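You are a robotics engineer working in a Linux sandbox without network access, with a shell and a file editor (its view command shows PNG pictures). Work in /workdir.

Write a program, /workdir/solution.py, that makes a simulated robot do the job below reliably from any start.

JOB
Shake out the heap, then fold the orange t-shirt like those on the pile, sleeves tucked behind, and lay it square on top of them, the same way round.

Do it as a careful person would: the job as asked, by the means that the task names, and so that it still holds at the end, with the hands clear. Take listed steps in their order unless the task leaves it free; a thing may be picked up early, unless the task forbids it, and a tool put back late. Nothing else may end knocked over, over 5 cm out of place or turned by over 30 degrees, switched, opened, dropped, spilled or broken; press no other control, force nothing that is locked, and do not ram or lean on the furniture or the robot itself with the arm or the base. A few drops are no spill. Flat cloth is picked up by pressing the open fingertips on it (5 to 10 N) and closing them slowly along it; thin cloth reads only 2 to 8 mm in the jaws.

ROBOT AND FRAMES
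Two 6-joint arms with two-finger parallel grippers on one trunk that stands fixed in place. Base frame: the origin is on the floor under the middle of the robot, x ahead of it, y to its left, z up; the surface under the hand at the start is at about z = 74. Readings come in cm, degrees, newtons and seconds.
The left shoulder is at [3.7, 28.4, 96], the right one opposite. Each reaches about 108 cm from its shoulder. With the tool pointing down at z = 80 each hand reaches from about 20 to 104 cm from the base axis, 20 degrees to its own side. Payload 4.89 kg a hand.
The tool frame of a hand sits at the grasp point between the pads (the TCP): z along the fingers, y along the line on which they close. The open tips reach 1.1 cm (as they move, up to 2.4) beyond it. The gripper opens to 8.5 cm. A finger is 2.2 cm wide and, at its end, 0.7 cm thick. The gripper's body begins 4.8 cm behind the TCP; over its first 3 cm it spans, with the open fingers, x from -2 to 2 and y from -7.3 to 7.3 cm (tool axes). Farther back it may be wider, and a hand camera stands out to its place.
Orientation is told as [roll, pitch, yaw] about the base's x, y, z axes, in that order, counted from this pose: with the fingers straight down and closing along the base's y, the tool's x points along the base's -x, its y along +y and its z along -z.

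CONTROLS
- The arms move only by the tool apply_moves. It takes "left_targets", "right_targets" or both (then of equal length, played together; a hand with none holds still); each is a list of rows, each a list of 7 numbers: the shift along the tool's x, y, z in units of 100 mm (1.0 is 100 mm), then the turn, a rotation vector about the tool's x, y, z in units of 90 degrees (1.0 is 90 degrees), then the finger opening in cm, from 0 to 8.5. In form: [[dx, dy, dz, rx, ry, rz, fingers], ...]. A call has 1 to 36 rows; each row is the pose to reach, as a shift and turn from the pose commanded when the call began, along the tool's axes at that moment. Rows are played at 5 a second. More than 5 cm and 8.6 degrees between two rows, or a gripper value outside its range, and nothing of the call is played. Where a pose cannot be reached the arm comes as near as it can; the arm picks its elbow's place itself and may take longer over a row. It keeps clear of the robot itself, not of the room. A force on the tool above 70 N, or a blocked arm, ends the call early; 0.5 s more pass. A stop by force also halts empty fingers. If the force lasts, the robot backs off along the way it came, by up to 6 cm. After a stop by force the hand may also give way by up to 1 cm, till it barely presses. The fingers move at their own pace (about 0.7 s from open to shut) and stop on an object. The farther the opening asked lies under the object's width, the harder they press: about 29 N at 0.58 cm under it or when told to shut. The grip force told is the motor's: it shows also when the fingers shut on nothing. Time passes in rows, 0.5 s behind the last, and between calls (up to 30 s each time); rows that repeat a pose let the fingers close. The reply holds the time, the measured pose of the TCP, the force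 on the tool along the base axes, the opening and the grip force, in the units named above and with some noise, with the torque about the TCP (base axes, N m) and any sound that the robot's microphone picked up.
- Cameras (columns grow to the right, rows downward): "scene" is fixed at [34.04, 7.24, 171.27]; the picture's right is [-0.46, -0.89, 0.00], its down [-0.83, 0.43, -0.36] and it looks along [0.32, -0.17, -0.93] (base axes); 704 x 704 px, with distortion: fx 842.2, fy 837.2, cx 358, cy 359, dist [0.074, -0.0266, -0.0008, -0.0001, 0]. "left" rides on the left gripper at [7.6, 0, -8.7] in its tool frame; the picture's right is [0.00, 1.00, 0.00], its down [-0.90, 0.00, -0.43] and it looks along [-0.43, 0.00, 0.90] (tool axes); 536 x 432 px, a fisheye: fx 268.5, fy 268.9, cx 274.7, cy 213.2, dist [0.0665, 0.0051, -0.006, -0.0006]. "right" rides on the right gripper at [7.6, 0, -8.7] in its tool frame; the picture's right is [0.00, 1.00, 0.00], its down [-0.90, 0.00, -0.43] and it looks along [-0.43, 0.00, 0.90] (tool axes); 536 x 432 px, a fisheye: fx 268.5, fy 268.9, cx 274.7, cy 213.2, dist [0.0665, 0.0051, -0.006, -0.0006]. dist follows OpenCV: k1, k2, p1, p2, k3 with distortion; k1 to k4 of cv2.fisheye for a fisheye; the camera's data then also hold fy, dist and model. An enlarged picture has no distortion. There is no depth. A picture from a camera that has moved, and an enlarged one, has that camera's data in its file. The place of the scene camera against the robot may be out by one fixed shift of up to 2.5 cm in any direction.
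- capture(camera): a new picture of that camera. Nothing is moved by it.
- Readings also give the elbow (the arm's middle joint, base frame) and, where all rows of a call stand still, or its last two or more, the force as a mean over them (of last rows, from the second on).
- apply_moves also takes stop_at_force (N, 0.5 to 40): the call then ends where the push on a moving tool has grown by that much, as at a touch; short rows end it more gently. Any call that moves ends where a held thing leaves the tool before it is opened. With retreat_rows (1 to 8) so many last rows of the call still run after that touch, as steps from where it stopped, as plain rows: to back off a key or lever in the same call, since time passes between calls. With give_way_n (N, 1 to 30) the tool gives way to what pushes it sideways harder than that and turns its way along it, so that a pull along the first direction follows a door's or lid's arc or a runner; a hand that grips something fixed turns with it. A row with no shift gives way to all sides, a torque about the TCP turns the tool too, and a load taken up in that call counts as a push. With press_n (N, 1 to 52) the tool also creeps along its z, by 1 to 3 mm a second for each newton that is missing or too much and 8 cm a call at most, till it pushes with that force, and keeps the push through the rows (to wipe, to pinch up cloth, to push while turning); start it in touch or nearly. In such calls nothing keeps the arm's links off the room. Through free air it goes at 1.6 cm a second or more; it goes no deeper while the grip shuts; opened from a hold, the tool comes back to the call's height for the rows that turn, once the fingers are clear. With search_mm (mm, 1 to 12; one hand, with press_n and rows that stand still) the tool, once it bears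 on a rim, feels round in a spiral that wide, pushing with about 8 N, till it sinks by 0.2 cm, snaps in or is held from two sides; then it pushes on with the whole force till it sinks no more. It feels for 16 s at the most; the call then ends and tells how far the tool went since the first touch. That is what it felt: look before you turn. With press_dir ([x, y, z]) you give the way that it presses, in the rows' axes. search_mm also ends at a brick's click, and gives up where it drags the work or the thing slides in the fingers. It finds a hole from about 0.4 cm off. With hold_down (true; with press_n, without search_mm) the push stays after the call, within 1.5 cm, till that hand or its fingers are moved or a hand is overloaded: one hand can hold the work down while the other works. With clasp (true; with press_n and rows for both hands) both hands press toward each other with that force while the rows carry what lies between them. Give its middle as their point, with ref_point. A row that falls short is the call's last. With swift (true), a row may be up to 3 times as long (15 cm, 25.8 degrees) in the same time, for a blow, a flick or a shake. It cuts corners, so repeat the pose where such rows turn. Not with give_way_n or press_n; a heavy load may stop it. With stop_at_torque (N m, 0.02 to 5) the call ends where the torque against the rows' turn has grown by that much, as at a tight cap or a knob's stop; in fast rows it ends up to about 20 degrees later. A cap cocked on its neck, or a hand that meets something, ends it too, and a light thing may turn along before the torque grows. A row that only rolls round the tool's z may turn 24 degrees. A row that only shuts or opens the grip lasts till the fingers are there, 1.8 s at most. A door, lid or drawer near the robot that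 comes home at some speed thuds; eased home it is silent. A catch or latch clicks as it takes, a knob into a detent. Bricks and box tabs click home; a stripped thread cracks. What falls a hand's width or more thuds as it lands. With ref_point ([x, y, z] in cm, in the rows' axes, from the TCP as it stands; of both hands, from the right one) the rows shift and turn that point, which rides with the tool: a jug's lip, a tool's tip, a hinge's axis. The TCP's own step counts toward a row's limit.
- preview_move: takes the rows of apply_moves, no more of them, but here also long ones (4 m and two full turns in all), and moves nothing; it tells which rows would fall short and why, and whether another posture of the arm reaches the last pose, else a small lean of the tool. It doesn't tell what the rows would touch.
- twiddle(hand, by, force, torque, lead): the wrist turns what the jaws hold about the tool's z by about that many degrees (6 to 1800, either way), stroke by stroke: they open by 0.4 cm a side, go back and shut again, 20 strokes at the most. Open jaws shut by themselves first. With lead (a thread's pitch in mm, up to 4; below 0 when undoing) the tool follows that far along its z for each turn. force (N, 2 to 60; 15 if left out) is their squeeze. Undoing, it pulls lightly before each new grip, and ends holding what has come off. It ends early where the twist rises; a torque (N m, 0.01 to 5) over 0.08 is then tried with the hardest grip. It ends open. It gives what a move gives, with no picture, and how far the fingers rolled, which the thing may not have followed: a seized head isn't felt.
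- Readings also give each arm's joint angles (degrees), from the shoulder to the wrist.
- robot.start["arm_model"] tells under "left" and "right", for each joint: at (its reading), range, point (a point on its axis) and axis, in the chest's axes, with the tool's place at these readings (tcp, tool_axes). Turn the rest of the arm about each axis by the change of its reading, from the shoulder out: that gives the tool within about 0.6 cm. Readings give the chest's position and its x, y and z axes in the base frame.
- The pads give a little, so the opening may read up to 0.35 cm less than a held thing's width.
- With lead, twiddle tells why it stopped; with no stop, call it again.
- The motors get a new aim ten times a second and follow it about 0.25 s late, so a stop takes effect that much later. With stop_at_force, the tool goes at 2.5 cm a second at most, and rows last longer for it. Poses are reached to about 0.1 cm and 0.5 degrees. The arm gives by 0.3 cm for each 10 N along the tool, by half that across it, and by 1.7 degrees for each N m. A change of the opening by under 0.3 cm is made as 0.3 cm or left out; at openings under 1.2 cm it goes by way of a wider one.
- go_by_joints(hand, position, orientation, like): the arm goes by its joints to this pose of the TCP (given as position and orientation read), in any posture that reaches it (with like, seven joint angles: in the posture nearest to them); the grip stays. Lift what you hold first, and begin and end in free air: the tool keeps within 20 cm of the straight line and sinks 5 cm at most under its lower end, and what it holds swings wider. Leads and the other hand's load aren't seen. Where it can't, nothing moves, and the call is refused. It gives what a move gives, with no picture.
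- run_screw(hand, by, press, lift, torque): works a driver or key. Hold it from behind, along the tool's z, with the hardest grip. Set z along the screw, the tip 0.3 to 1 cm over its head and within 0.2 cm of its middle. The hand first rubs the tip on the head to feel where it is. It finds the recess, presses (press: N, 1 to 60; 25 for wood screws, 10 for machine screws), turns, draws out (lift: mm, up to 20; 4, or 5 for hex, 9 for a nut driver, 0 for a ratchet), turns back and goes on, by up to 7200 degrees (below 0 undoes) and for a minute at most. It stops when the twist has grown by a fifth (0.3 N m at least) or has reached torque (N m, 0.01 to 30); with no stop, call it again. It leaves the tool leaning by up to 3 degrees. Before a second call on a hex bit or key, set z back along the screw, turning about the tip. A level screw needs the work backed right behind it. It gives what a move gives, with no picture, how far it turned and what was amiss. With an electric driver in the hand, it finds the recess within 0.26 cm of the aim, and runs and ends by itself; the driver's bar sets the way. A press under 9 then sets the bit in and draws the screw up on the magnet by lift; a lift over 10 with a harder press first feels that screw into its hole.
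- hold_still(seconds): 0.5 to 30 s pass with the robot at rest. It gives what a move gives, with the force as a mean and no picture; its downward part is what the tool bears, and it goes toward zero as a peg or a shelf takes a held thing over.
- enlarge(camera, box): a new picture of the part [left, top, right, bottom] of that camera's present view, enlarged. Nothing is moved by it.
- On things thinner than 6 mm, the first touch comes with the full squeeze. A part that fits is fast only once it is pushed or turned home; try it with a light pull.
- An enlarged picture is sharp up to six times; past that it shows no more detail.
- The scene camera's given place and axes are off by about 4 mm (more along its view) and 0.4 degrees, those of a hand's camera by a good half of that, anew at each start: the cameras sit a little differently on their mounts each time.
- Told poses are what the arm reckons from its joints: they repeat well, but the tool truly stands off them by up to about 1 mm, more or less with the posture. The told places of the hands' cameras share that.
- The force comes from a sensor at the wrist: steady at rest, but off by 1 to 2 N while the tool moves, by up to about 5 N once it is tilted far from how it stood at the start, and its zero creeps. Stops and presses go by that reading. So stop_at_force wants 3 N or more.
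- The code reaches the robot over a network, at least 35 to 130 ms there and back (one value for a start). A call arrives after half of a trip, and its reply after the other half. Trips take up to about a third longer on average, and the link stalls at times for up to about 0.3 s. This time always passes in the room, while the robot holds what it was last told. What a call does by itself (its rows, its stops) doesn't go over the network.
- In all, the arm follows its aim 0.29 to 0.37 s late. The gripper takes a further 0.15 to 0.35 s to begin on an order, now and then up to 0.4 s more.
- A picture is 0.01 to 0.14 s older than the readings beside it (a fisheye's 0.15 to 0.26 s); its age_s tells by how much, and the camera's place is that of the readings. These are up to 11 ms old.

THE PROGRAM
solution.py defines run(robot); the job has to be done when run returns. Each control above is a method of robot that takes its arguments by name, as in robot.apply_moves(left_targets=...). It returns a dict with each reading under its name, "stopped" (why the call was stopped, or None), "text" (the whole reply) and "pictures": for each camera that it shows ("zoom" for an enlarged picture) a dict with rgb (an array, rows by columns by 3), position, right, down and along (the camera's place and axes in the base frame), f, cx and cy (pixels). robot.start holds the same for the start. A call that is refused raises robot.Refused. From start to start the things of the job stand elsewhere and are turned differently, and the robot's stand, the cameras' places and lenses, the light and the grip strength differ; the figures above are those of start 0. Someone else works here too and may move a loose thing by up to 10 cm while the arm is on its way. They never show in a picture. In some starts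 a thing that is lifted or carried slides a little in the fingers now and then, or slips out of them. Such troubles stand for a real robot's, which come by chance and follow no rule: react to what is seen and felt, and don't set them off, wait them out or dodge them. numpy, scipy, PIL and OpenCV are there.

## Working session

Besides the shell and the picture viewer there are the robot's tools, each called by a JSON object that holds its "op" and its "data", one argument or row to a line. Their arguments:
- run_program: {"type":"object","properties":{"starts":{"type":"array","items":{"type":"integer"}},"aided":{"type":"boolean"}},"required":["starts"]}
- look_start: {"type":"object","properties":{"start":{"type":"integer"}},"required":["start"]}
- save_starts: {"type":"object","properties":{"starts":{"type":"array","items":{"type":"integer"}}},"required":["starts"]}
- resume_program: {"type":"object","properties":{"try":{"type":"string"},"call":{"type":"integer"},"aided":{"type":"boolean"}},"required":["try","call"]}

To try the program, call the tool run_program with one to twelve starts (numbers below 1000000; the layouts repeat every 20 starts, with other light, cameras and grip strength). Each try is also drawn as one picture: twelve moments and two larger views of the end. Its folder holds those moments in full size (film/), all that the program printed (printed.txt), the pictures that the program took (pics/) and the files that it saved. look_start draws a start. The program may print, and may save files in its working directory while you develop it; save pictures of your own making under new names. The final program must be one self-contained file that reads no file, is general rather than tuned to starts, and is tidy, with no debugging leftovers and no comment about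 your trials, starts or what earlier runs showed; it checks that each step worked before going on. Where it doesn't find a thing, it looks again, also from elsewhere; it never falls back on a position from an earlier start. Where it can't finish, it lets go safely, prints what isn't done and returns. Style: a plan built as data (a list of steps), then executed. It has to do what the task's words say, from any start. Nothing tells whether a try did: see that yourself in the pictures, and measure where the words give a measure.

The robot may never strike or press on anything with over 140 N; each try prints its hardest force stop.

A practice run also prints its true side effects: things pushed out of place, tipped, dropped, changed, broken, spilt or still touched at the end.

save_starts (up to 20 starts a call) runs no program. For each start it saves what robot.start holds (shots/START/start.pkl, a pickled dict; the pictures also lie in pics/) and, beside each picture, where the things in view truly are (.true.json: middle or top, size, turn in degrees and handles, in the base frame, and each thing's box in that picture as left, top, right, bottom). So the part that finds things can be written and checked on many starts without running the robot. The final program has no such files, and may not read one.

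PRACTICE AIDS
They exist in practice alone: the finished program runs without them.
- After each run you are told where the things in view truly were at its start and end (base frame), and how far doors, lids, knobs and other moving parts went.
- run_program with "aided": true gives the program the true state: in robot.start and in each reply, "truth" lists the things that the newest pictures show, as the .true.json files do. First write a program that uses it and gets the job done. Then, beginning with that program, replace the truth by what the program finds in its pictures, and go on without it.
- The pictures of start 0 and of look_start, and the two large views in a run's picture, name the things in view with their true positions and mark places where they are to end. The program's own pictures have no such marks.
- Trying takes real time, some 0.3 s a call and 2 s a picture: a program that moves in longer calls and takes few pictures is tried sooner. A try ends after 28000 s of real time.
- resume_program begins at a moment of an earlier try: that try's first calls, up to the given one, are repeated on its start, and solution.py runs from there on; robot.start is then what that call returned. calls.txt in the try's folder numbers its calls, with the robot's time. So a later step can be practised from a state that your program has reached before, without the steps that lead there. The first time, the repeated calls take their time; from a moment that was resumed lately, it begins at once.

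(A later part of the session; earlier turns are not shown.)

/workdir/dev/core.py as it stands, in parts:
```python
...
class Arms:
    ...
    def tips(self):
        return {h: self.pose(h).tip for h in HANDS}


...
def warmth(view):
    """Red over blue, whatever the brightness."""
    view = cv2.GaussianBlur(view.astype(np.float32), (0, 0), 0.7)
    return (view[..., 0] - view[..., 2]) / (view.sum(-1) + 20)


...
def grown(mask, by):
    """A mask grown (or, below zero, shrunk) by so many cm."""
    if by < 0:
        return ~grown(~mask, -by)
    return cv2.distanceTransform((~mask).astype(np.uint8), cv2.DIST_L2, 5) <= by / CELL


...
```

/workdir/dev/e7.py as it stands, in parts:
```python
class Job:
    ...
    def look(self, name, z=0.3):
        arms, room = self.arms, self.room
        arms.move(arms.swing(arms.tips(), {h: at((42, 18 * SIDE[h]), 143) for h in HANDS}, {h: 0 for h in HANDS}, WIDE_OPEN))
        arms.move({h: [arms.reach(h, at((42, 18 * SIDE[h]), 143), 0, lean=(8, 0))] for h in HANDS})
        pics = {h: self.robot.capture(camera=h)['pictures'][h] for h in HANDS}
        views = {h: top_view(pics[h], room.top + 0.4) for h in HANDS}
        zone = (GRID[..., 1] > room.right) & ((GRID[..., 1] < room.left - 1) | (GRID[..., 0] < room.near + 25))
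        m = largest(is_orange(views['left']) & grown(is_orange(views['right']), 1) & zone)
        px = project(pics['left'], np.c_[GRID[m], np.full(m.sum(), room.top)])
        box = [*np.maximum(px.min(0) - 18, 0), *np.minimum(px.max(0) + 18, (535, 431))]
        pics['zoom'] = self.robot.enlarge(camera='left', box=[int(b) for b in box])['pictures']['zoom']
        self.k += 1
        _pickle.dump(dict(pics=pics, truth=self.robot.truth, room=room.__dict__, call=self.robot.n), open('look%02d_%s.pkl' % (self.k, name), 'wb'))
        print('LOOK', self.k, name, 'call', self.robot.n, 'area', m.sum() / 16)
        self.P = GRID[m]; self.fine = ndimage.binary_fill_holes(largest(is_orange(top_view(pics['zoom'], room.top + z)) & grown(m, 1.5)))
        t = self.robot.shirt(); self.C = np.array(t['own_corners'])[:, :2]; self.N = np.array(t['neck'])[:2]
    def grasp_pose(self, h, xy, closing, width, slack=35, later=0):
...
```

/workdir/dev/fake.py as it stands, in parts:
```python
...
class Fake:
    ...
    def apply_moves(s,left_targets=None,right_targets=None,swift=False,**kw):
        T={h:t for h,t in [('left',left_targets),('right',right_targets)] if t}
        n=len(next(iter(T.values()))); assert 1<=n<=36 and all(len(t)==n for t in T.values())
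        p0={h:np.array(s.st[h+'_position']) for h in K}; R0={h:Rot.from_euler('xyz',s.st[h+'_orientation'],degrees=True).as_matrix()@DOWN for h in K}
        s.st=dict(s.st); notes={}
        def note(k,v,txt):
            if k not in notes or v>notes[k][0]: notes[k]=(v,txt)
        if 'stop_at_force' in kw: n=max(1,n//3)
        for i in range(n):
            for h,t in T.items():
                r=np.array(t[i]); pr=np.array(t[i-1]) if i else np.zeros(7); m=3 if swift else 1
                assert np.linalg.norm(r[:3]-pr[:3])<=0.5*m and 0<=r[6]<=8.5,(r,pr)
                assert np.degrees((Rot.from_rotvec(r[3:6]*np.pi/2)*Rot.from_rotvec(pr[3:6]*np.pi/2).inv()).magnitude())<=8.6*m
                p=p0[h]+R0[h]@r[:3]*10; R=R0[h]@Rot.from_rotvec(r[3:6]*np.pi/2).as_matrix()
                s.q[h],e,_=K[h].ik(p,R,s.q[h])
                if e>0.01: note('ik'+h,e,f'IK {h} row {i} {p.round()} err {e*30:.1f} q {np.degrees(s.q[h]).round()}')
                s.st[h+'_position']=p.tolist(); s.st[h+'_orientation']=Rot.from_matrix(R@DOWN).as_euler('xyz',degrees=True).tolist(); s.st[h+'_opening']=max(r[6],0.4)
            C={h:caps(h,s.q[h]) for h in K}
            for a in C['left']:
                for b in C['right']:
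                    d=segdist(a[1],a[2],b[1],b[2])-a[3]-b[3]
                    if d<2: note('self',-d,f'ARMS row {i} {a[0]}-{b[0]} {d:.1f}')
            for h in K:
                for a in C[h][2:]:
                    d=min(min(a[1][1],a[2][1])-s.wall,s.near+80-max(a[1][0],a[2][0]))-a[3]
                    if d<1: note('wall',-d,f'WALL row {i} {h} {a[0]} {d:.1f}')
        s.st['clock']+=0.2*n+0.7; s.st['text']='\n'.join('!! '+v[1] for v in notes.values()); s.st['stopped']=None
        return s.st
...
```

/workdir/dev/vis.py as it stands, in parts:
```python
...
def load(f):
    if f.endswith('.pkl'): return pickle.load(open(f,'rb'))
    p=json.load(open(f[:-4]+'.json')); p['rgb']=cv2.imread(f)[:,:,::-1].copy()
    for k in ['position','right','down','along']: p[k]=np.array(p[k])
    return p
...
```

View /tmp/w/a.png

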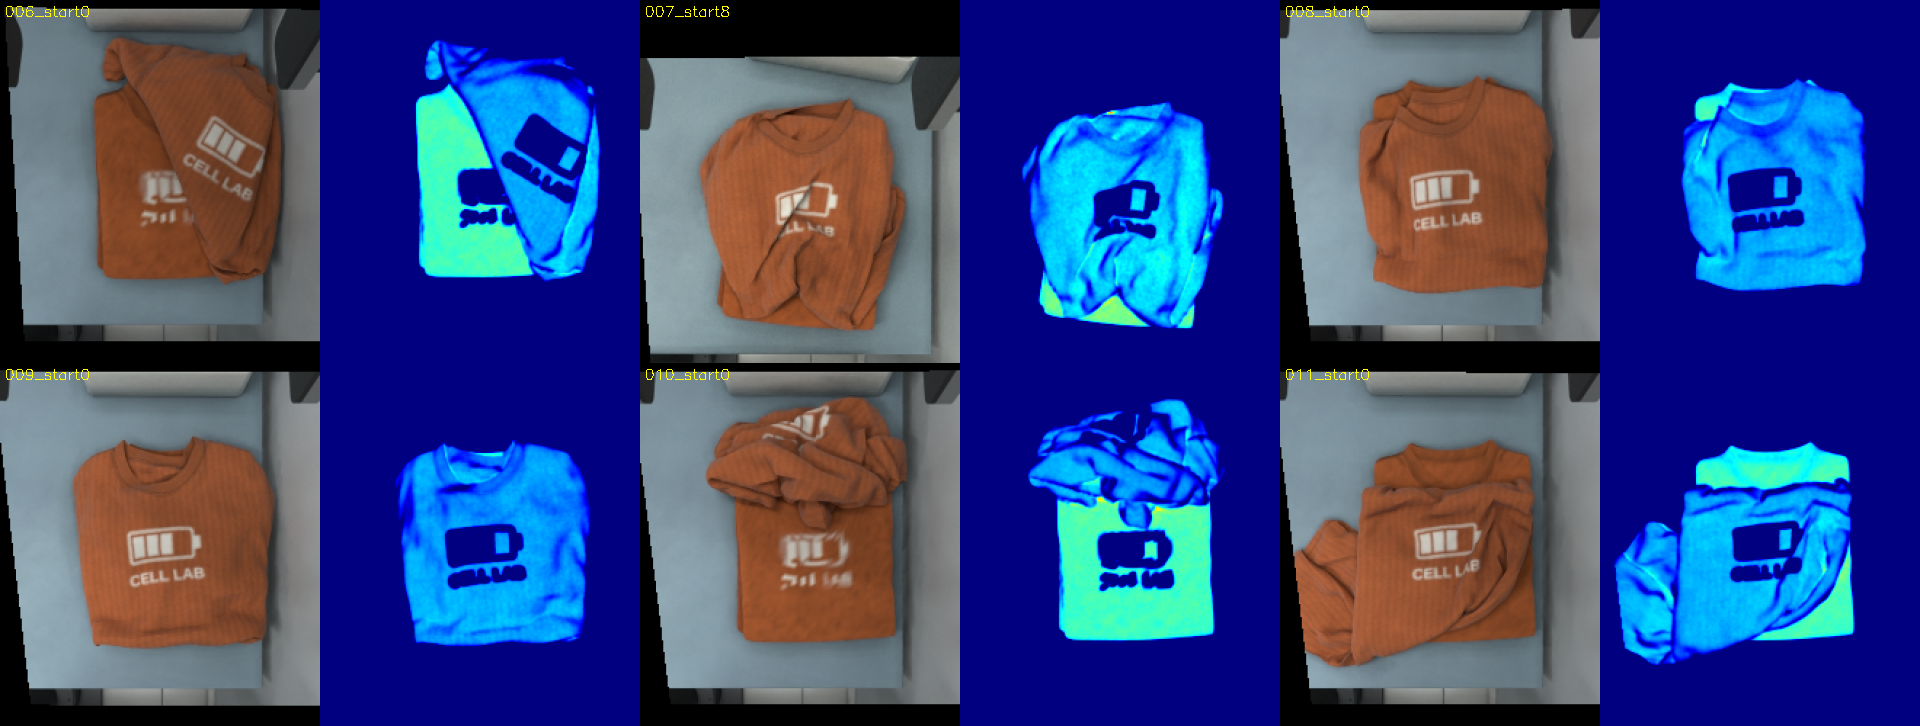

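```bash
mkdir -p /workdir/dev/src; cd /workdir/dev/src; cat > a_base.py <<'E'
"""Shake out the heaped t-shirt, fold it like those on the pile and lay it square on top of them.

The shirt is folded face up. For each fold both hands pinch it on the fold line, lift it until the part
beyond the line hangs behind the rest, and lay it down again on that part.
Lengths are in cm and angles in degrees, in the robot's base frame.
"""
import re
from dataclasses import dataclass
from typing import Callable

import cv2
import numpy as np
from scipy import ndimage
from scipy.optimize import least_squares
from scipy.spatial.transform import Rotation

HANDS = ("left", "right")
SIDE = {"left": 1, "right": -1}
OTHER = {"left": "right", "right": "left"}
TOOL_DOWN = np.diag([-1.0, 1.0, -1.0])
WIDE_OPEN = 8.5
EMPTY_JAWS = 0.1
TABLE_TOP = 74.0


class Setback(Exception):
    """A step did not have its effect."""


# ---------------------------------------------------------------- geometry

def norm(v):
    return np.linalg.norm(v, axis=-1)


def unit(v):
    return np.asarray(v) / (norm(v)[..., None] + 1e-9)


def bearing(v):
    return float(np.degrees(np.arctan2(v[1], v[0])))


def toward(angle):
    return np.array([np.cos(np.radians(angle)), np.sin(np.radians(angle))])


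def wrap(angle, period=360.0):
    return (angle + period / 2) % period - period / 2


def at(xy, z):
    return np.array([xy[0], xy[1], z], float)


@dataclass
class Frame:
    """Level axes on a shirt: 'up' runs along the heading, from hem to collar, and 'across' to the left of it."""
    origin: np.ndarray
    heading: float

    @property
    def axes(self):
        return np.array([toward(self.heading + 90), toward(self.heading)])

    def point(self, across, up):
        return self.origin + np.stack([across, up], -1) @ self.axes

    def local(self, points):
        return (points - self.origin) @ self.axes.T


@dataclass
class Box(Frame):
    """A folded shirt; the origin is the middle of its folded edge."""
    width: float
    length: float

    @property
    def middle(self):
        return self.point(0, self.length / 2)

    @property
    def corners(self):
        return self.point(np.array([1, -1, -1, 1]) * self.width / 2, np.array([0, 0, 1, 1]) * self.length)

    def beyond(self, points):
        """How far these points lie outside the box."""
        half = np.array([self.width, self.length]) / 2
        return (np.abs(self.local(points) - (0, half[1])) - half).max(-1)


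@dataclass
class Room:
    """The table's edges (x), the wall behind the pile (y), and the free stretch (y) between pile and clutter."""
    near: float = 15.0
    far: float = 110.0
    wall: float = -90.0
    right: float = -60.0
    left: float = 60.0


E
cat > b_arms.py <<'E'
# ---------------------------------------------------------------- arms

def tip_length(opening):
    """How far the fingertips reach beyond the TCP at this opening."""
    return 2.4 - 5.715 * (1 - np.sqrt(1 - ((opening / 2 - 0.55) / 5.715) ** 2))


def tool_axes(yaw, leans):
    """Axes of a tool turned by yaw, then leaned (degrees along base x, y) away from straight down."""
    turns = Rotation.from_rotvec(np.c_[leans[:, 1], -leans[:, 0], np.zeros(len(leans))], degrees=True)
    return (turns * Rotation.from_euler("z", yaw, degrees=True)).as_matrix() @ TOOL_DOWN


@dataclass
class Pose:
    """Place of the fingertips, tool axes and finger opening."""
    tip: np.ndarray
    axes: np.ndarray
    opening: float

    @property
    def tcp(self):
        return self.tip - tip_length(self.opening) * self.axes[:, 2]

    def moved(self, shift=(0, 0, 0), opening=None):
        return Pose(self.tip + shift, self.axes, self.opening if opening is None else opening)

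    def turn_to(self, other):
        return Rotation.from_matrix(self.axes.T @ other.axes).as_rotvec(degrees=True)

    def part_way(self, other, share):
        axes = self.axes @ Rotation.from_rotvec(share * self.turn_to(other), degrees=True).as_matrix()
        opening = float(np.clip(self.opening + share * (other.opening - self.opening), 0, WIDE_OPEN))
        return Pose(self.tcp + share * (other.tcp - self.tcp) + tip_length(opening) * axes[:, 2], axes, opening)

    def row_to(self, other):
        shift = self.axes.T @ (other.tcp - self.tcp)
        return [*(shift / 10).tolist(), *(self.turn_to(other) / 90).tolist(), float(other.opening)]


class Arms:
    """Both arms, moved by fingertip poses."""
    SIDE_OFFSET, WRIST_LINK, HAND_LENGTH = 13.4, 10.0, 26.5
    FOLDED, EASY, STRETCHED = 20.0, 78.5, 81.2
    LEANS = np.array([(x, y) for x in range(-100, 101, 4) for y in range(-100, 101, 4) if np.hypot(x, y) <= 100])

    def __init__(self, robot, room):
        self.robot, self.room, self.state = robot, room, robot.start
        self.base = {h: np.add(robot.start["chest position"], (6, 42 * SIDE[h], 0)) for h in HANDS}
        self.grip = {h: min(self.state[h + "_opening"], WIDE_OPEN) for h in HANDS}
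        self.yaw = {h: self.state[h + "_orientation"][2] for h in HANDS}

    def pose(self, hand):
        axes = Rotation.from_euler("xyz", self.state[hand + "_orientation"], degrees=True).as_matrix() @ TOOL_DOWN
        return Pose(self.state[hand + "_position"] + tip_length(self.grip[hand]) * axes[:, 2], axes, self.grip[hand])

    def holds(self, hand):
        return self.grip[hand] == 0 and self.state[hand + "_opening"] > EMPTY_JAWS

    def wrist(self, hand, tip, axes):
        """For each of the tool axes: the wrist's centre, the forearm's end, and the arm plane's normal."""
        centre = tip - self.HAND_LENGTH * axes[:, :, 2]
        out = centre[:, :2] - self.base[hand][:2]
        azimuth = np.arctan2(out[:, 1], out[:, 0]) + SIDE[hand] * np.arcsin(np.minimum(self.SIDE_OFFSET / norm(out), 1))
        normal = np.c_[-np.sin(azimuth), np.cos(azimuth), np.zeros(len(axes))]
        link = self.WRIST_LINK * unit(np.cross(axes[:, :, 2], normal))
        return centre, centre - link + SIDE[hand] * self.SIDE_OFFSET * normal, normal

    def strain(self, hand, tip, axes):
        """By how much each of the tool axes is out of reach or too near a wall or the table."""
        centre, forearm, normal = self.wrist(hand, tip, axes)
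        stretch = norm(forearm - self.base[hand])
        excess = [stretch - self.STRETCHED, 0.05 * (stretch - self.EASY), self.FOLDED - stretch,
                  24 - norm((centre - self.base[hand])[:, :2]),
                  30 * (np.abs((normal * axes[:, :, 2]).sum(1)) - 0.87)]
        bodies = [(forearm, 7.0), (centre, 7.0), (tip + axes @ (7.6, 0, -11.5), 3.5),
                  (tip + axes @ (0, 5, -7.5), 4.0), (tip + axes @ (0, -5, -7.5), 4.0)]
        for point, radius in bodies:
            excess += [point[:, 0] + radius - self.room.far, self.room.wall + radius - point[:, 1],
                       TABLE_TOP + radius - point[:, 2]]
        return np.maximum(excess, 0).sum(0)

    def azimuth(self, hand, tip):
        return bearing(self.wrist(hand, tip, TOOL_DOWN[None])[2][0]) - 90

    def reach(self, hand, tip, yaw=None, opening=None, lean=(0, 0)):
        """A pose with the fingertips there, leaning off the wished lean no more than reach and walls demand."""
        tip = np.asarray(tip, float)
        azimuth = self.azimuth(hand, tip)
        self.yaw[hand] = np.clip(self.yaw[hand] if yaw is None else yaw, azimuth - 150, azimuth + 150)
        axes = tool_axes(self.yaw[hand], self.LEANS)
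        best = np.argmin(norm(self.LEANS - lean) + 100 * self.strain(hand, tip, axes))
        return Pose(tip, axes[best], self.grip[hand] if opening is None else opening)

    def line(self, hand, start, end, count, lean=(0, 0)):
        return [self.reach(hand, tip, lean=lean) for tip in np.linspace(start, end, count + 1)[1:]]

    def over(self, hand, tip, closing, opening, slack=0.0, turn_after=0.0):
        """Yaw and pose that set both fingertips level about this point, to close along that bearing."""
        easiest = self.azimuth(hand, tip) - turn_after / 2
        options = []
        for twist in np.linspace(-slack, slack, 7):
            yaw = easiest + wrap(closing + twist - 90 - easiest, 180)
            leans = np.arange(-48, 49, 4)[:, None] * toward(yaw)
            axes = tool_axes(yaw, leans)
            cost = norm(leans) + 100 * self.strain(hand, tip, axes) + 0.5 * abs(twist)
            options.append((cost.min(), yaw, Pose(tip, axes[cost.argmin()], opening)))
        return min(options, key=lambda option: option[0])[1:]

    def swing(self, goal, yaws, opening=None, rise=0.0):
        """Ways that take both hands to these points, turning about their middle so that they stay apart."""
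        def describe(tips):
            across = tips["left"] - tips["right"]
            return np.r_[(tips["left"] + tips["right"]) / 2, wrap(bearing(across) - 90), norm(across[:2]), across[2]]

        start = {h: self.pose(h).moved((0, 0, rise)) for h in HANDS}
        first, last, first_yaws = describe({h: start[h].tip for h in HANDS}), describe(goal), dict(self.yaw)
        count = int(max(abs(last[3] - first[3]) / 25, norm(last[:3] - first[:3]) / 45)) + 1
        ways = {h: [start[h]] if rise else [] for h in HANDS}
        for share in np.arange(1, count + 1) / count:
            now = first + share * (last - first)
            across = at(now[4] * toward(now[3] + 90), now[5])
            for h in HANDS:
                yaw = first_yaws[h] + share * (yaws[h] - first_yaws[h])
                ways[h].append(self.reach(h, now[:3] + SIDE[h] * across / 2, yaw, opening))
        return ways

    def play(self, rows, **options):
        """Play equally long lists of poses, one pose a row. Returns how many rows were used up."""
        targets = {h + "_targets": [self.pose(h).row_to(pose) for pose in poses] for h, poses in rows.items()}
        held = [h for h, poses in rows.items() if self.holds(h) and poses[-1].opening == 0]
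        try:
            self.state = self.robot.apply_moves(**targets, **options)
        except self.robot.Refused as refusal:
            raise Setback(f"a move was refused: {refusal}")
        ended = re.search(r"\brow (\d+)", self.state["text"])
        played = min(int(ended[1]) if ended else 36, *map(len, rows.values()))
        self.grip.update({h: poses[played - 1].opening for h, poses in rows.items()})
        if self.state["stopped"] and "stop_at_force" not in options:
            raise Setback(self.state["stopped"])
        if not all(map(self.holds, held)):
            raise Setback("the shirt slipped out of the fingers")
        return played

    def move(self, ways, step=4.8, settle=0, **options):
        """Take the hands through their lists of poses, in step with each other."""
        here = {h: self.pose(h) for h in ways}
        rows = {h: [] for h in ways}
        for k in range(max(map(len, ways.values())) + settle):
            goal = {h: way[min(k, len(way) - 1)] for h, way in ways.items()}
            count = 1 + int(max(max(norm(goal[h].tcp - here[h].tcp) / step, norm(here[h].turn_to(goal[h])) / 8.2)
                                for h in ways))
            for h in ways:
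                rows[h] += [here[h].part_way(goal[h], (i + 1) / count) for i in range(count)]
            here = goal
        played = self.play({h: poses[:36] for h, poses in rows.items()}, **options)
        rest = {h: poses[played:] for h, poses in rows.items()}
        if any(rest.values()) and not self.state["stopped"]:
            self.move(rest, step, **options)


E
cat > c_vision.py <<'E'
# ---------------------------------------------------------------- seeing

CELL = 0.25
GRID = np.stack(np.meshgrid(np.arange(8, 115, CELL), np.arange(-90, 80, CELL), indexing="ij"), -1)

# The left half of a t-shirt's outline as (across, up), from the back of the neck; HEM from the middle of the hem.
HALF_BODY = 23.4
COLLAR = [(0, -0.3), (4, 0), (7.3, 1.3), (8.6, -0.5), (12, -1.9)]
SHOULDER = [(12, -1.9), (20, -5)]
HEM = [[(0, 0), (HALF_BODY - 2, 0)], [(HALF_BODY, 2), (HALF_BODY, 16)]]


def project(picture, points):
    """Pixels at which a picture shows these points."""
    rays = np.asarray(points, float) - picture["position"]
    x, y, z = (rays @ picture[axis] for axis in ("right", "down", "along"))
    if picture.get("model") == "fisheye":
        radius = np.hypot(x, y) + 1e-9
        angle = np.minimum(np.arctan2(radius, z), 1.4)
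        scale = angle * np.polyval([*picture["dist"][::-1], 1], angle ** 2) / radius
    else:
        scale = 1 / np.maximum(z, 1e-3)
    return np.stack([picture["f"] * x * scale + picture["cx"],
                     picture.get("fy", picture["f"]) * y * scale + picture["cy"]], -1)


def top_view(picture, height, grid=GRID):
    """The picture laid onto a level plane, one pixel per cell; black where it shows nothing."""
    pixels = project(picture, np.dstack([grid, np.full(grid.shape[:2], height)])).astype(np.float32)
    view = cv2.remap(picture["rgb"], pixels[..., 0], pixels[..., 1], cv2.INTER_LINEAR, borderMode=cv2.BORDER_REPLICATE)
    rows, columns = picture["rgb"].shape[:2]
    view[((pixels < 0) | (pixels > (columns - 1, rows - 1))).any(-1)] = 0
    return view


def warmth(view):
    """Red over blue, whatever the brightness."""
    view = cv2.GaussianBlur(view.astype(np.float32), (0, 0), 0.7)
    return (view[..., 0] - view[..., 2]) / (view.sum(-1) + 20)


def is_orange(view):
    return warmth(view) > 0.14


def grown(mask, by):
    """A mask grown (or, below zero, shrunk) by so many cm."""
    if by < 0:
        return ~grown(~mask, -by)
    return cv2.distanceTransform((~mask).astype(np.uint8), cv2.DIST_L2, 5) <= by / CELL


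def area(mask):
    return mask.sum() * CELL ** 2


def patches(mask, smallest):
    """The connected parts of a mask that have at least this area, the largest first."""
    labels, _ = ndimage.label(mask)
    sizes = np.bincount(labels.ravel())[1:] * CELL ** 2
    return [labels == i + 1 for i in np.argsort(-sizes) if sizes[i] >= smallest]


def table_edges(views):
    """The x of the table's near and far edge: where its blue tint begins and ends."""
    rise = 0
    for view in views:
        plain = ~grown(is_orange(view) | (view.sum(-1) == 0), 2) & (np.abs(GRID[..., 1]) < 40)
        rise = rise + (np.clip(ndimage.gaussian_filter(warmth(view), 2, order=(1, 0)), -0.01, 0.01) * plain).sum(1)
    xs = GRID[:, 0, 0]
    return xs[np.argmin(rise * (xs < 50))], xs[np.argmax(rise * (xs > 70))]


def things_on_table(view, room):
    """Cells of the table whose colour is not the table's own."""
    tint = warmth(view)
    table = (GRID[..., 0] > room.near + 3) & (GRID[..., 0] < room.far - 12) & ~grown(view.sum(-1) == 0, 1)
    return table & (np.abs(tint - np.median(tint[table])) > 0.06)


def surface_height(first, second, box):
    """The height of the level plane on which two pictures agree best inside this box."""
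    grid = box.point(*np.meshgrid(np.arange(-10, 10, CELL), np.arange(4, box.length - 4, CELL)))
    heights = np.arange(TABLE_TOP, TABLE_TOP + 16, 0.2)
    scores = [np.corrcoef(*(warmth(top_view(p, z, grid)).ravel() for p in (first, second)))[0, 1] for z in heights]
    return heights[np.argmax(np.nan_to_num(scores))]


class Outline:
    """A garment as seen from above."""

    def __init__(self, cloth):
        self.mask = ndimage.binary_fill_holes(cloth)
        self.points = GRID[self.mask]
        self.middle = self.points.mean(0)
        self.area = area(self.mask)
        self.lettering = GRID[self.mask & ~cloth]
        outside, inside = (cv2.distanceTransform(m.astype(np.uint8), cv2.DIST_L2, 5) for m in (~self.mask, self.mask))
        self.distance = ndimage.gaussian_filter((outside - inside).astype(float) * CELL, 1)

    def gap(self, points):
        """How far these points lie outside the outline (below zero: inside)."""
        return ndimage.map_coordinates(self.distance, ((points - GRID[0, 0]) / CELL).T, order=1, mode="nearest")

    def farthest_from(self, point):
        return self.points[np.argmax(norm(self.points - point))]

    def outermost(self, direction):
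        return self.points[np.argmax(self.points @ direction)]

    def corner(self, near, inset=2.0):
        """Where to pinch the corner near this point, and the bearing in which the corner points."""
        tip = self.points[np.argmin(norm(self.points - near))]
        out = unit(tip - self.points[norm(self.points - tip) < 6].mean(0))
        return tip - inset * out, bearing(out)

    def fit(self, lines, guess):
        """The frame in which these lines and their mirror images lie best on the outline, and their mean gap."""
        half = np.concatenate([np.linspace(a, b, int(2 * norm(np.subtract(a, b))), endpoint=False)
                               for line in lines for a, b in zip(line, line[1:])])
        shape = np.r_[half, half * (-1, 1)]

        def shifted(by):
            return Frame(guess.origin + by[:2], guess.heading + by[2])

        best = least_squares(lambda by: self.gap(shifted(by).point(*shape.T)), np.zeros(3), loss="soft_l1", f_scale=0.4)
        return shifted(best.x), np.abs(best.fun).mean()

    def hem(self):
        """The frame of the hem, if it lies straight with both its corners free."""
        hull = cv2.approxPolyDP(cv2.convexHull(self.points.astype(np.float32)), 1.5, True)[:, 0].astype(float)
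        fits = [self.fit(HEM, Frame((a + b) / 2, bearing(a - b) - 90)) for a in hull for b in hull
                if abs(norm(a - b) - 2 * HALF_BODY) < 9 and (self.middle - a) @ toward(bearing(a - b) - 90) > 12]
        frame, gap = min(fits, key=lambda fit: fit[1], default=(None, np.inf))
        return frame if gap < 1.0 else None

    def shows_print(self, frame):
        return (np.abs(frame.local(self.lettering)[:, 0]) < 10).sum() * CELL ** 2 > 12

    def extents(self, frame, axis, places):
        """Least and greatest coordinate along one axis of the frame, at these places along the other."""
        local = frame.local(self.points)
        cuts = [local[np.abs(local[:, 1 - axis] - place) < 0.4, axis] for place in places]
        return np.array([(cut.min(), cut.max()) if len(cut) else (0, 0) for cut in cuts]) + (-CELL / 3, CELL / 3)

    def box(self):
        """The rectangle of a folded shirt that lies with its collar away from the robot."""
        frame = Frame(self.middle, wrap(cv2.minAreaRect(self.points.astype(np.float32))[2], 90))
        places = np.arange(-12, 11)
        for _ in range(2):
            sides = self.extents(frame, 0, places)
            slope, offset = np.polyfit(places, sides.mean(1), 1)
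            frame = Frame(frame.point(offset, 0), frame.heading + np.degrees(np.arctan(slope)))
        ends = self.extents(frame, 1, np.arange(-10, 11))
        fold = np.median(ends[:, 0])
        return Box(frame.point(0, fold), frame.heading, np.median(np.diff(sides)), ends[:, 1].max() - fold)


def folded_shirts(view):
    """The boxes of the orange rectangles in a top view."""
    orange = ndimage.binary_fill_holes(is_orange(view))
    outlines = [Outline(grown(core, 7) & orange) for core in patches(grown(orange, -5), 200)]
    boxes = [(outline.box(), outline) for outline in outlines]
    return [box for box, outline in boxes if abs(outline.area / (box.width * box.length) - 0.95) < 0.06
            and box.beyond(outline.points).max() < 3]


E
cd /workdir; cat dev/src/a_base.py dev/src/b_arms.py dev/src/c_vision.py > /tmp/w/m0.py; cat > /tmp/w/tv.py <<'E'
import sys,glob,pickle,json,time; sys.path[:0]=['/tmp/w']
from m0 import *
for f in sorted(glob.glob('/workdir/runs/005_start*/look01*')):
    d=pickle.load(open(f,'rb')); t=time.time()
    V={h:top_view(d['pics'][h],74) for h in HANDS}
    near,far=table_edges(V.values()); room=Room(near,far)
    B=folded_shirts(top_view(d['pics']['right'],77))
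    p=next(t for t in d['truth'] if t['name'].startswith('folded'))
    th=things_on_table(V['left'],room)
    P=[(round(area(m)),GRID[m][:,1].min(),GRID[m][:,1].max()) for m in patches(th,1)]
    print(f[14:26],near,far,d['room']['near'],[(b.middle.round(1),round(b.heading,1),round(b.width,1),round(b.length,1)) for b in B],p['centre'],p['yaw']+90,'h',surface_height(d['pics']['left'],d['pics']['right'],B[0]).round(1),'left',d['room']['left'],[q for q in P if q[1]>-5 and q[1]<d['room']['left']+8],round(time.time()-t,2))
E
python3 /tmp/w/tv.py 2>&1 | sed 's/np.float64//g'
```

```text
Traceback (most recent call last):
  File "/tmp/w/tv.py", line 8, in <module>
    p=next(t for t in d['truth'] if t['name'].startswith('folded'))
StopIteration
```

```bash
cd /workdir; cat > dev/truths.py <<'E'
import json, numpy as np
def things(i):
    return sum([json.load(open(f'/workdir/shots/{i%20}/pics/000_{c}.true.json'))['things'] for c in ['scene','left','right']],[])
def pile(i):
    p=next(t for t in things(i) if t['name'].startswith('folded') and t['centre'][2]>76)
    return np.array(p['centre'][:2]), p['yaw']+90
def room(i):
    hc=next(t for t in things(i) if t['name']=='orange t-shirt')['centre']
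    return 17+5*round((hc[0]-54)/5), -62-5*round((-8-hc[1])/5)
E
sed -i "s#sys.path\[:0\]=\['/tmp/w'\]#sys.path[:0]=['/tmp/w','/workdir/dev']; import truths#; s#    p=next.*#    p=truths.pile(int(f.split('start')[1].split('/')[0]))#; s#p\['centre'\],p\['yaw'\]+90#p#" /tmp/w/tv.py; python3 /tmp/w/tv.py 2>&1 | sed 's/np.float64//g'
```

```text
005_start0/l 22.0 102.0 22 [(array([ 49.5, -44.9]), (0.5), (28.2), (35.1))] (array([ 50.4, -45.7]), 2.0) h 78.8 left 55 [(453, (55.0), (79.75)), (26, (57.5), (79.75)), (19, (60.5), (79.75)), (10, (58.5), (67.75))] 0.3
005_start1/l 18.25 97.75 17 [(array([ 45.6, -46.1]), (-7.1), (28.4), (35.4))] (array([ 46. , -46.1]), -5.0) h 77.6 left 50 [(550, (50.0), (79.75)), (30, (52.5), (79.75)), (23, (55.5), (79.75)), (9, (53.75), (60.75))] 0.27
005_start16/ 18.25 97.75 17 [(array([ 43.8, -57.5]), (-5.5), (28.8), (35.6))] (array([ 44.2, -58.3]), -4.0) h 78.0 left 40 [(765, (39.5), (79.75)), (41, (42.0), (79.75)), (32, (45.25), (79.75)), (8, (43.25), (48.75))] 0.28
005_start19/ 18.75 98.5 17 [(array([ 44. , -59.3]), (0.1), (28.7), (35.1))] (array([ 43.8, -59.8]), 2.0) h 78.4 left 40 [(471, (39.75), (79.75)), (41, (42.25), (79.75)), (31, (45.25), (79.75)), (10, (43.25), (52.5))] 0.28
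005_start2/l 18.5 98.25 17 [(array([ 40.9, -43.9]), (-6.7), (28.4), (35.7))] (array([ 40.8, -44.2]), -5.0) h 78.8 left 50 [(563, (50.0), (79.75)), (31, (52.25), (79.75)), (13, (55.5), (65.5)), (9, (53.5), (60.0))] 0.27
005_start3/l 27.5 107.0 27 [(array([ 57. , -39.9]), (1.2), (27.9), (35.3))] (array([ 57.7, -40.3]), 3.0) h 77.6 left 55 [(461, (55.0), (79.75)), (26, (57.5), (79.75)), (20, (60.5), (79.75)), (9, (58.5), (64.5))] 0.32
005_start4/l 28.25 107.75 27 [(array([ 51.4, -53.8]), (-5.3), (28.6), (35.3))] (array([ 51.7, -54.5]), -3.0) h 77.8 left 40 [(744, (39.25), (79.75)), (40, (41.75), (79.75)), (33, (44.75), (79.75)), (10, (42.75), (49.75))] 0.27
005_start5/l 22.5 102.5 22 [(array([ 46.9, -44.2]), (12.6), (28.5), (35.5))] (array([ 47.6, -44.6]), 15.0) h 76.6 left 50 [(552, (50.0), (79.75)), (31, (52.75), (79.75)), (24, (55.75), (79.75)), (9, (53.75), (60.25))] 0.51
005_start6/l 23.0 102.75 22 [(array([ 45.5, -45. ]), (-4.2), (28.5), (35.7))] (array([ 45.6, -45. ]), -2.0) h 76.0 left 50 [(562, (49.75), (79.75)), (30, (52.25), (79.75)), (13, (55.5), (65.0)), (10, (53.25), (62.25))] 0.31
005_start7/l 18.5 97.5 17 [(array([ 40.9, -49.3]), (-5.0), (28.6), (35.7))] (array([ 41.3, -49.3]), -3.0) h 76.6 left 50 [(560, (49.5), (79.75)), (30, (52.0), (79.75)), (24, (55.25), (79.75)), (8, (53.0), (59.75))] 0.47
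005_start8/l 18.25 97.75 17 [(array([ 41.4, -43.4]), (-6.7), (28.2), (35.5))] (array([ 42. , -43.7]), -5.0) h 78.0 left 45 [(560, (49.75), (79.75)), (27, (52.5), (79.75))] 0.33
005_start9/l 18.0 97.5 17 [(array([ 40.9, -46.5]), (-2.0), (28.2), (35.3))] (array([ 41.1, -46.8]), 0.0) h 78.0 left 50 [(556, (50.0), (79.75)), (30, (52.5), (79.75)), (23, (55.75), (79.75)), (7, (53.75), (58.0))] 0.3
```

```bash
cd /workdir; cat > /tmp/w/th.py <<'E'
import sys,glob,pickle,json,time; sys.path[:0]=['/tmp/w','/workdir/dev']
from m0 import *
import m0
for f in sorted(glob.glob('/workdir/runs/00[567]_start*/look0[2-6]*')):
    if 'fold' in f or 'final' in f: continue
    d=pickle.load(open(f,'rb')); t=time.time(); r=d['room']
    V={h:top_view(d['pics'][h],74.4) for h in HANDS}
    zone = (GRID[..., 1] > r['right']) & ((GRID[..., 1] < r['left'] - 1) | (GRID[..., 0] < r['near'] + 25))
    m=patches(is_orange(V['left'])&grown(is_orange(V['right']),1)&zone,10)[0]
    o=Outline(patches(is_orange(top_view(d['pics']['zoom'],74.4))&grown(m,1.5),10)[0])
    s=next(t for t in d['truth'] if t['name']=='orange t-shirt'); C=np.array(s['own_corners'])[:,:2]
    h=o.hem(); txt=''
    if h:
        g=o.fit(HEM,h)[1]; c=h.point(np.array([23.4,-23.4]),np.zeros(2)); e=min(norm(c-C[:2]).max(),norm(c[::-1]-C[:2]).max())
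        L=h.local(o.points)[:,1].max()
        fr,gap=o.fit([COLLAR,SHOULDER,[(23.4,-30),(23.4,-50)]],Frame(h.point(0,L-1.3),h.heading))
        txt='HEM gap %.2f err %.1f head %.0f print %s (%.0f) L %.1f flat %.2f neck err %.1f'%(g,e,h.heading,o.shows_print(h),len(o.lettering)/16,L,gap,norm(fr.origin-s['neck'][:2]))
    if 'diag' in f:
        apex=o.outermost(toward(0)); ends=sorted([o.outermost(toward(a)) for a in (115,-115)],key=lambda e:norm(e-apex))
        txt+=' | height %.0f d %.0f %.0f notch %.1f apex is %d near end %d'%(apex[0]-np.mean(ends,0)[0],norm(apex-ends[0]),norm(apex-ends[1]),o.gap(np.linspace(apex,ends[0],30)).max(),np.argmin(norm(C-apex)),np.argmin(norm(C-ends[0])))
    print(f[14:].replace('look','')[:-4].ljust(26),round(o.area),'len %.0f'%norm(o.farthest_from(o.middle)-o.farthest_from(o.farthest_from(o.middle))),txt)
E
python3 /tmp/w/th.py
```

```text
005_start0/02_drag         869 len 67 
005_start0/03_drag         872 len 71 
005_start0/04_diag         2061 len 77  | height 37 d 42 67 notch 1.4 apex is 1 near end 0
005_start0/05_hem          2914 len 76 HEM gap 0.87 err 3.4 head -182 print False (0) L 65.5 flat 0.89 neck err 0.9
005_start0/06_hem          3137 len 75 HEM gap 0.21 err 3.0 head -181 print False (0) L 66.8 flat 0.41 neck err 0.7
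005_start1/02_drag         974 len 70 
005_start1/03_drag         976 len 75 
005_start1/04_diag         1875 len 78  | height 35 d 52 52 notch 1.5 apex is 3 near end 0
005_start1/05_side         2995 len 78 HEM gap 0.35 err 1.8 head -91 print True (39) L 60.5 flat 0.65 neck err 1.3
005_start1/06_side         3029 len 76 
005_start16/02_drag        899 len 66 
005_start16/03_drag        1020 len 70 
005_start16/04_diag        2446 len 77  | height 46 d 50 72 notch 7.4 apex is 3 near end 0
005_start16/05_sleeves     2774 len 80 HEM gap 0.29 err 2.5 head -2 print False (0) L 54.1 flat 0.89 neck err 12.4
005_start16/06_hem         2878 len 73 HEM gap 0.28 err 4.6 head -181 print True (69) L 63.6 flat 0.35 neck err 0.9
005_start19/02_drag        1090 len 74 
005_start19/03_drag        893 len 78 
005_start19/04_diag        2314 len 80  | height 45 d 53 68 notch 6.2 apex is 3 near end 0
005_start19/05_side        3090 len 77 HEM gap 0.21 err 0.9 head -86 print True (45) L 63.5 flat 0.58 neck err 0.8
005_start19/06_side        2998 len 75 
005_start2/02_drag         816 len 48 
005_start2/03_drag         1030 len 68 
005_start2/04_diag         2520 len 75 HEM gap 0.39 err 4.8 head -175 print False (0) L 52.5 flat 1.08 neck err 16.0 | height 49 d 52 74 notch 7.7 apex is 0 near end 3
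005_start2/05_hem          3163 len 75 HEM gap 0.47 err 4.6 head -180 print True (84) L 67.8 flat 0.53 neck err 0.9
005_start2/06_hem          3150 len 75 HEM gap 0.51 err 5.8 head -182 print True (84) L 67.5 flat 0.48 neck err 0.9
005_start3/02_drag         834 len 62 
005_start3/03_drag         933 len 69 
005_start3/04_diag         2406 len 79  | height 44 d 53 67 notch 4.8 apex is 3 near end 0
005_start4/02_drag         924 len 71 
005_start4/03_drag         1038 len 71 
005_start4/04_diag         1797 len 76  | height 36 d 44 61 notch 0.3 apex is 1 near end 0
005_start4/05_hem          2983 len 75 HEM gap 0.60 err 3.0 head -178 print False (0) L 66.4 flat 0.66 neck err 0.4
005_start4/06_hem          2997 len 75 HEM gap 0.63 err 2.5 head -179 print False (0) L 66.3 flat 0.68 neck err 0.7
005_start5/02_drag         868 len 53 
005_start5/03_drag         846 len 65 
005_start5/04_diag         2493 len 74 HEM gap 0.37 err 3.7 head -176 print True (64) L 50.2 flat 0.97 neck err 13.2 | height 48 d 51 71 notch 6.5 apex is 0 near end 3
005_start5/05_side         2983 len 77 
005_start5/06_side         2822 len 74 
005_start6/02_drag         920 len 58 
005_start6/03_drag         918 len 70 
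005_start6/04_diag         1637 len 74 HEM gap 0.65 err 2.7 head -220 print False (0) L 54.5 flat 3.90 neck err 20.2 | height 37 d 49 55 notch -0.0 apex is 1 near end 3
005_start6/05_hem          3028 len 73 HEM gap 0.22 err 3.5 head -179 print True (69) L 66.3 flat 0.37 neck err 0.5
005_start6/06_hem          3070 len 74 HEM gap 0.31 err 3.6 head -176 print True (72) L 66.2 flat 0.41 neck err 0.7
005_start7/02_drag         984 len 65 
005_start7/03_drag         1204 len 72 
005_start7/04_diag         2277 len 78  | height 46 d 51 71 notch 7.9 apex is 3 near end 0
005_start7/05_side         3020 len 74 
005_start7/06_side         3077 len 79 HEM gap 0.62 err 6.2 head -264 print True (71) L 64.1 flat 1.13 neck err 1.7
005_start8/02_drag         969 len 67 
005_start8/03_drag         969 len 69 
005_start8/04_diag         2531 len 77 HEM gap 0.34 err 2.2 head -179 print False (0) L 50.0 flat 1.07 neck err 15.7 | height 49 d 57 64 notch 3.6 apex is 1 near end 2
005_start8/05_hem          3226 len 75 HEM gap 0.25 err 3.7 head -177 print False (0) L 67.8 flat 0.42 neck err 0.4
005_start8/06_hem          3202 len 74 HEM gap 0.34 err 4.2 head -179 print False (0) L 67.4 flat 0.55 neck err 0.5
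005_start9/02_drag         910 len 59 
005_start9/03_drag         957 len 70 
005_start9/04_diag         2101 len 79  | height 41 d 47 68 notch 6.8 apex is 3 near end 0
005_start9/05_side         2883 len 75 HEM gap 0.64 err 3.8 head -263 print False (0) L 60.5 flat 1.05 neck err 1.1
005_start9/06_side         3105 len 77 
006_start0/02_hem          2769 len 71 HEM gap 0.24 err 5.1 head 0 print True (78) L 60.7 flat 0.56 neck err 0.6
006_start0/03_half         1752 len 58 HEM gap 0.45 err 27.4 head -0 print True (79) L 38.4 flat 2.49 neck err 0.8
006_start0/04_tuck         1383 len 50 
006_start0/05_tuck         1067 len 44 
007_start8/02_hem          2862 len 72 HEM gap 0.14 err 4.9 head 1 print True (82) L 60.7 flat 0.44 neck err 0.8
007_start8/03_tuck         2180 len 68 
007_start8/04_tuck         1347 len 62 
```

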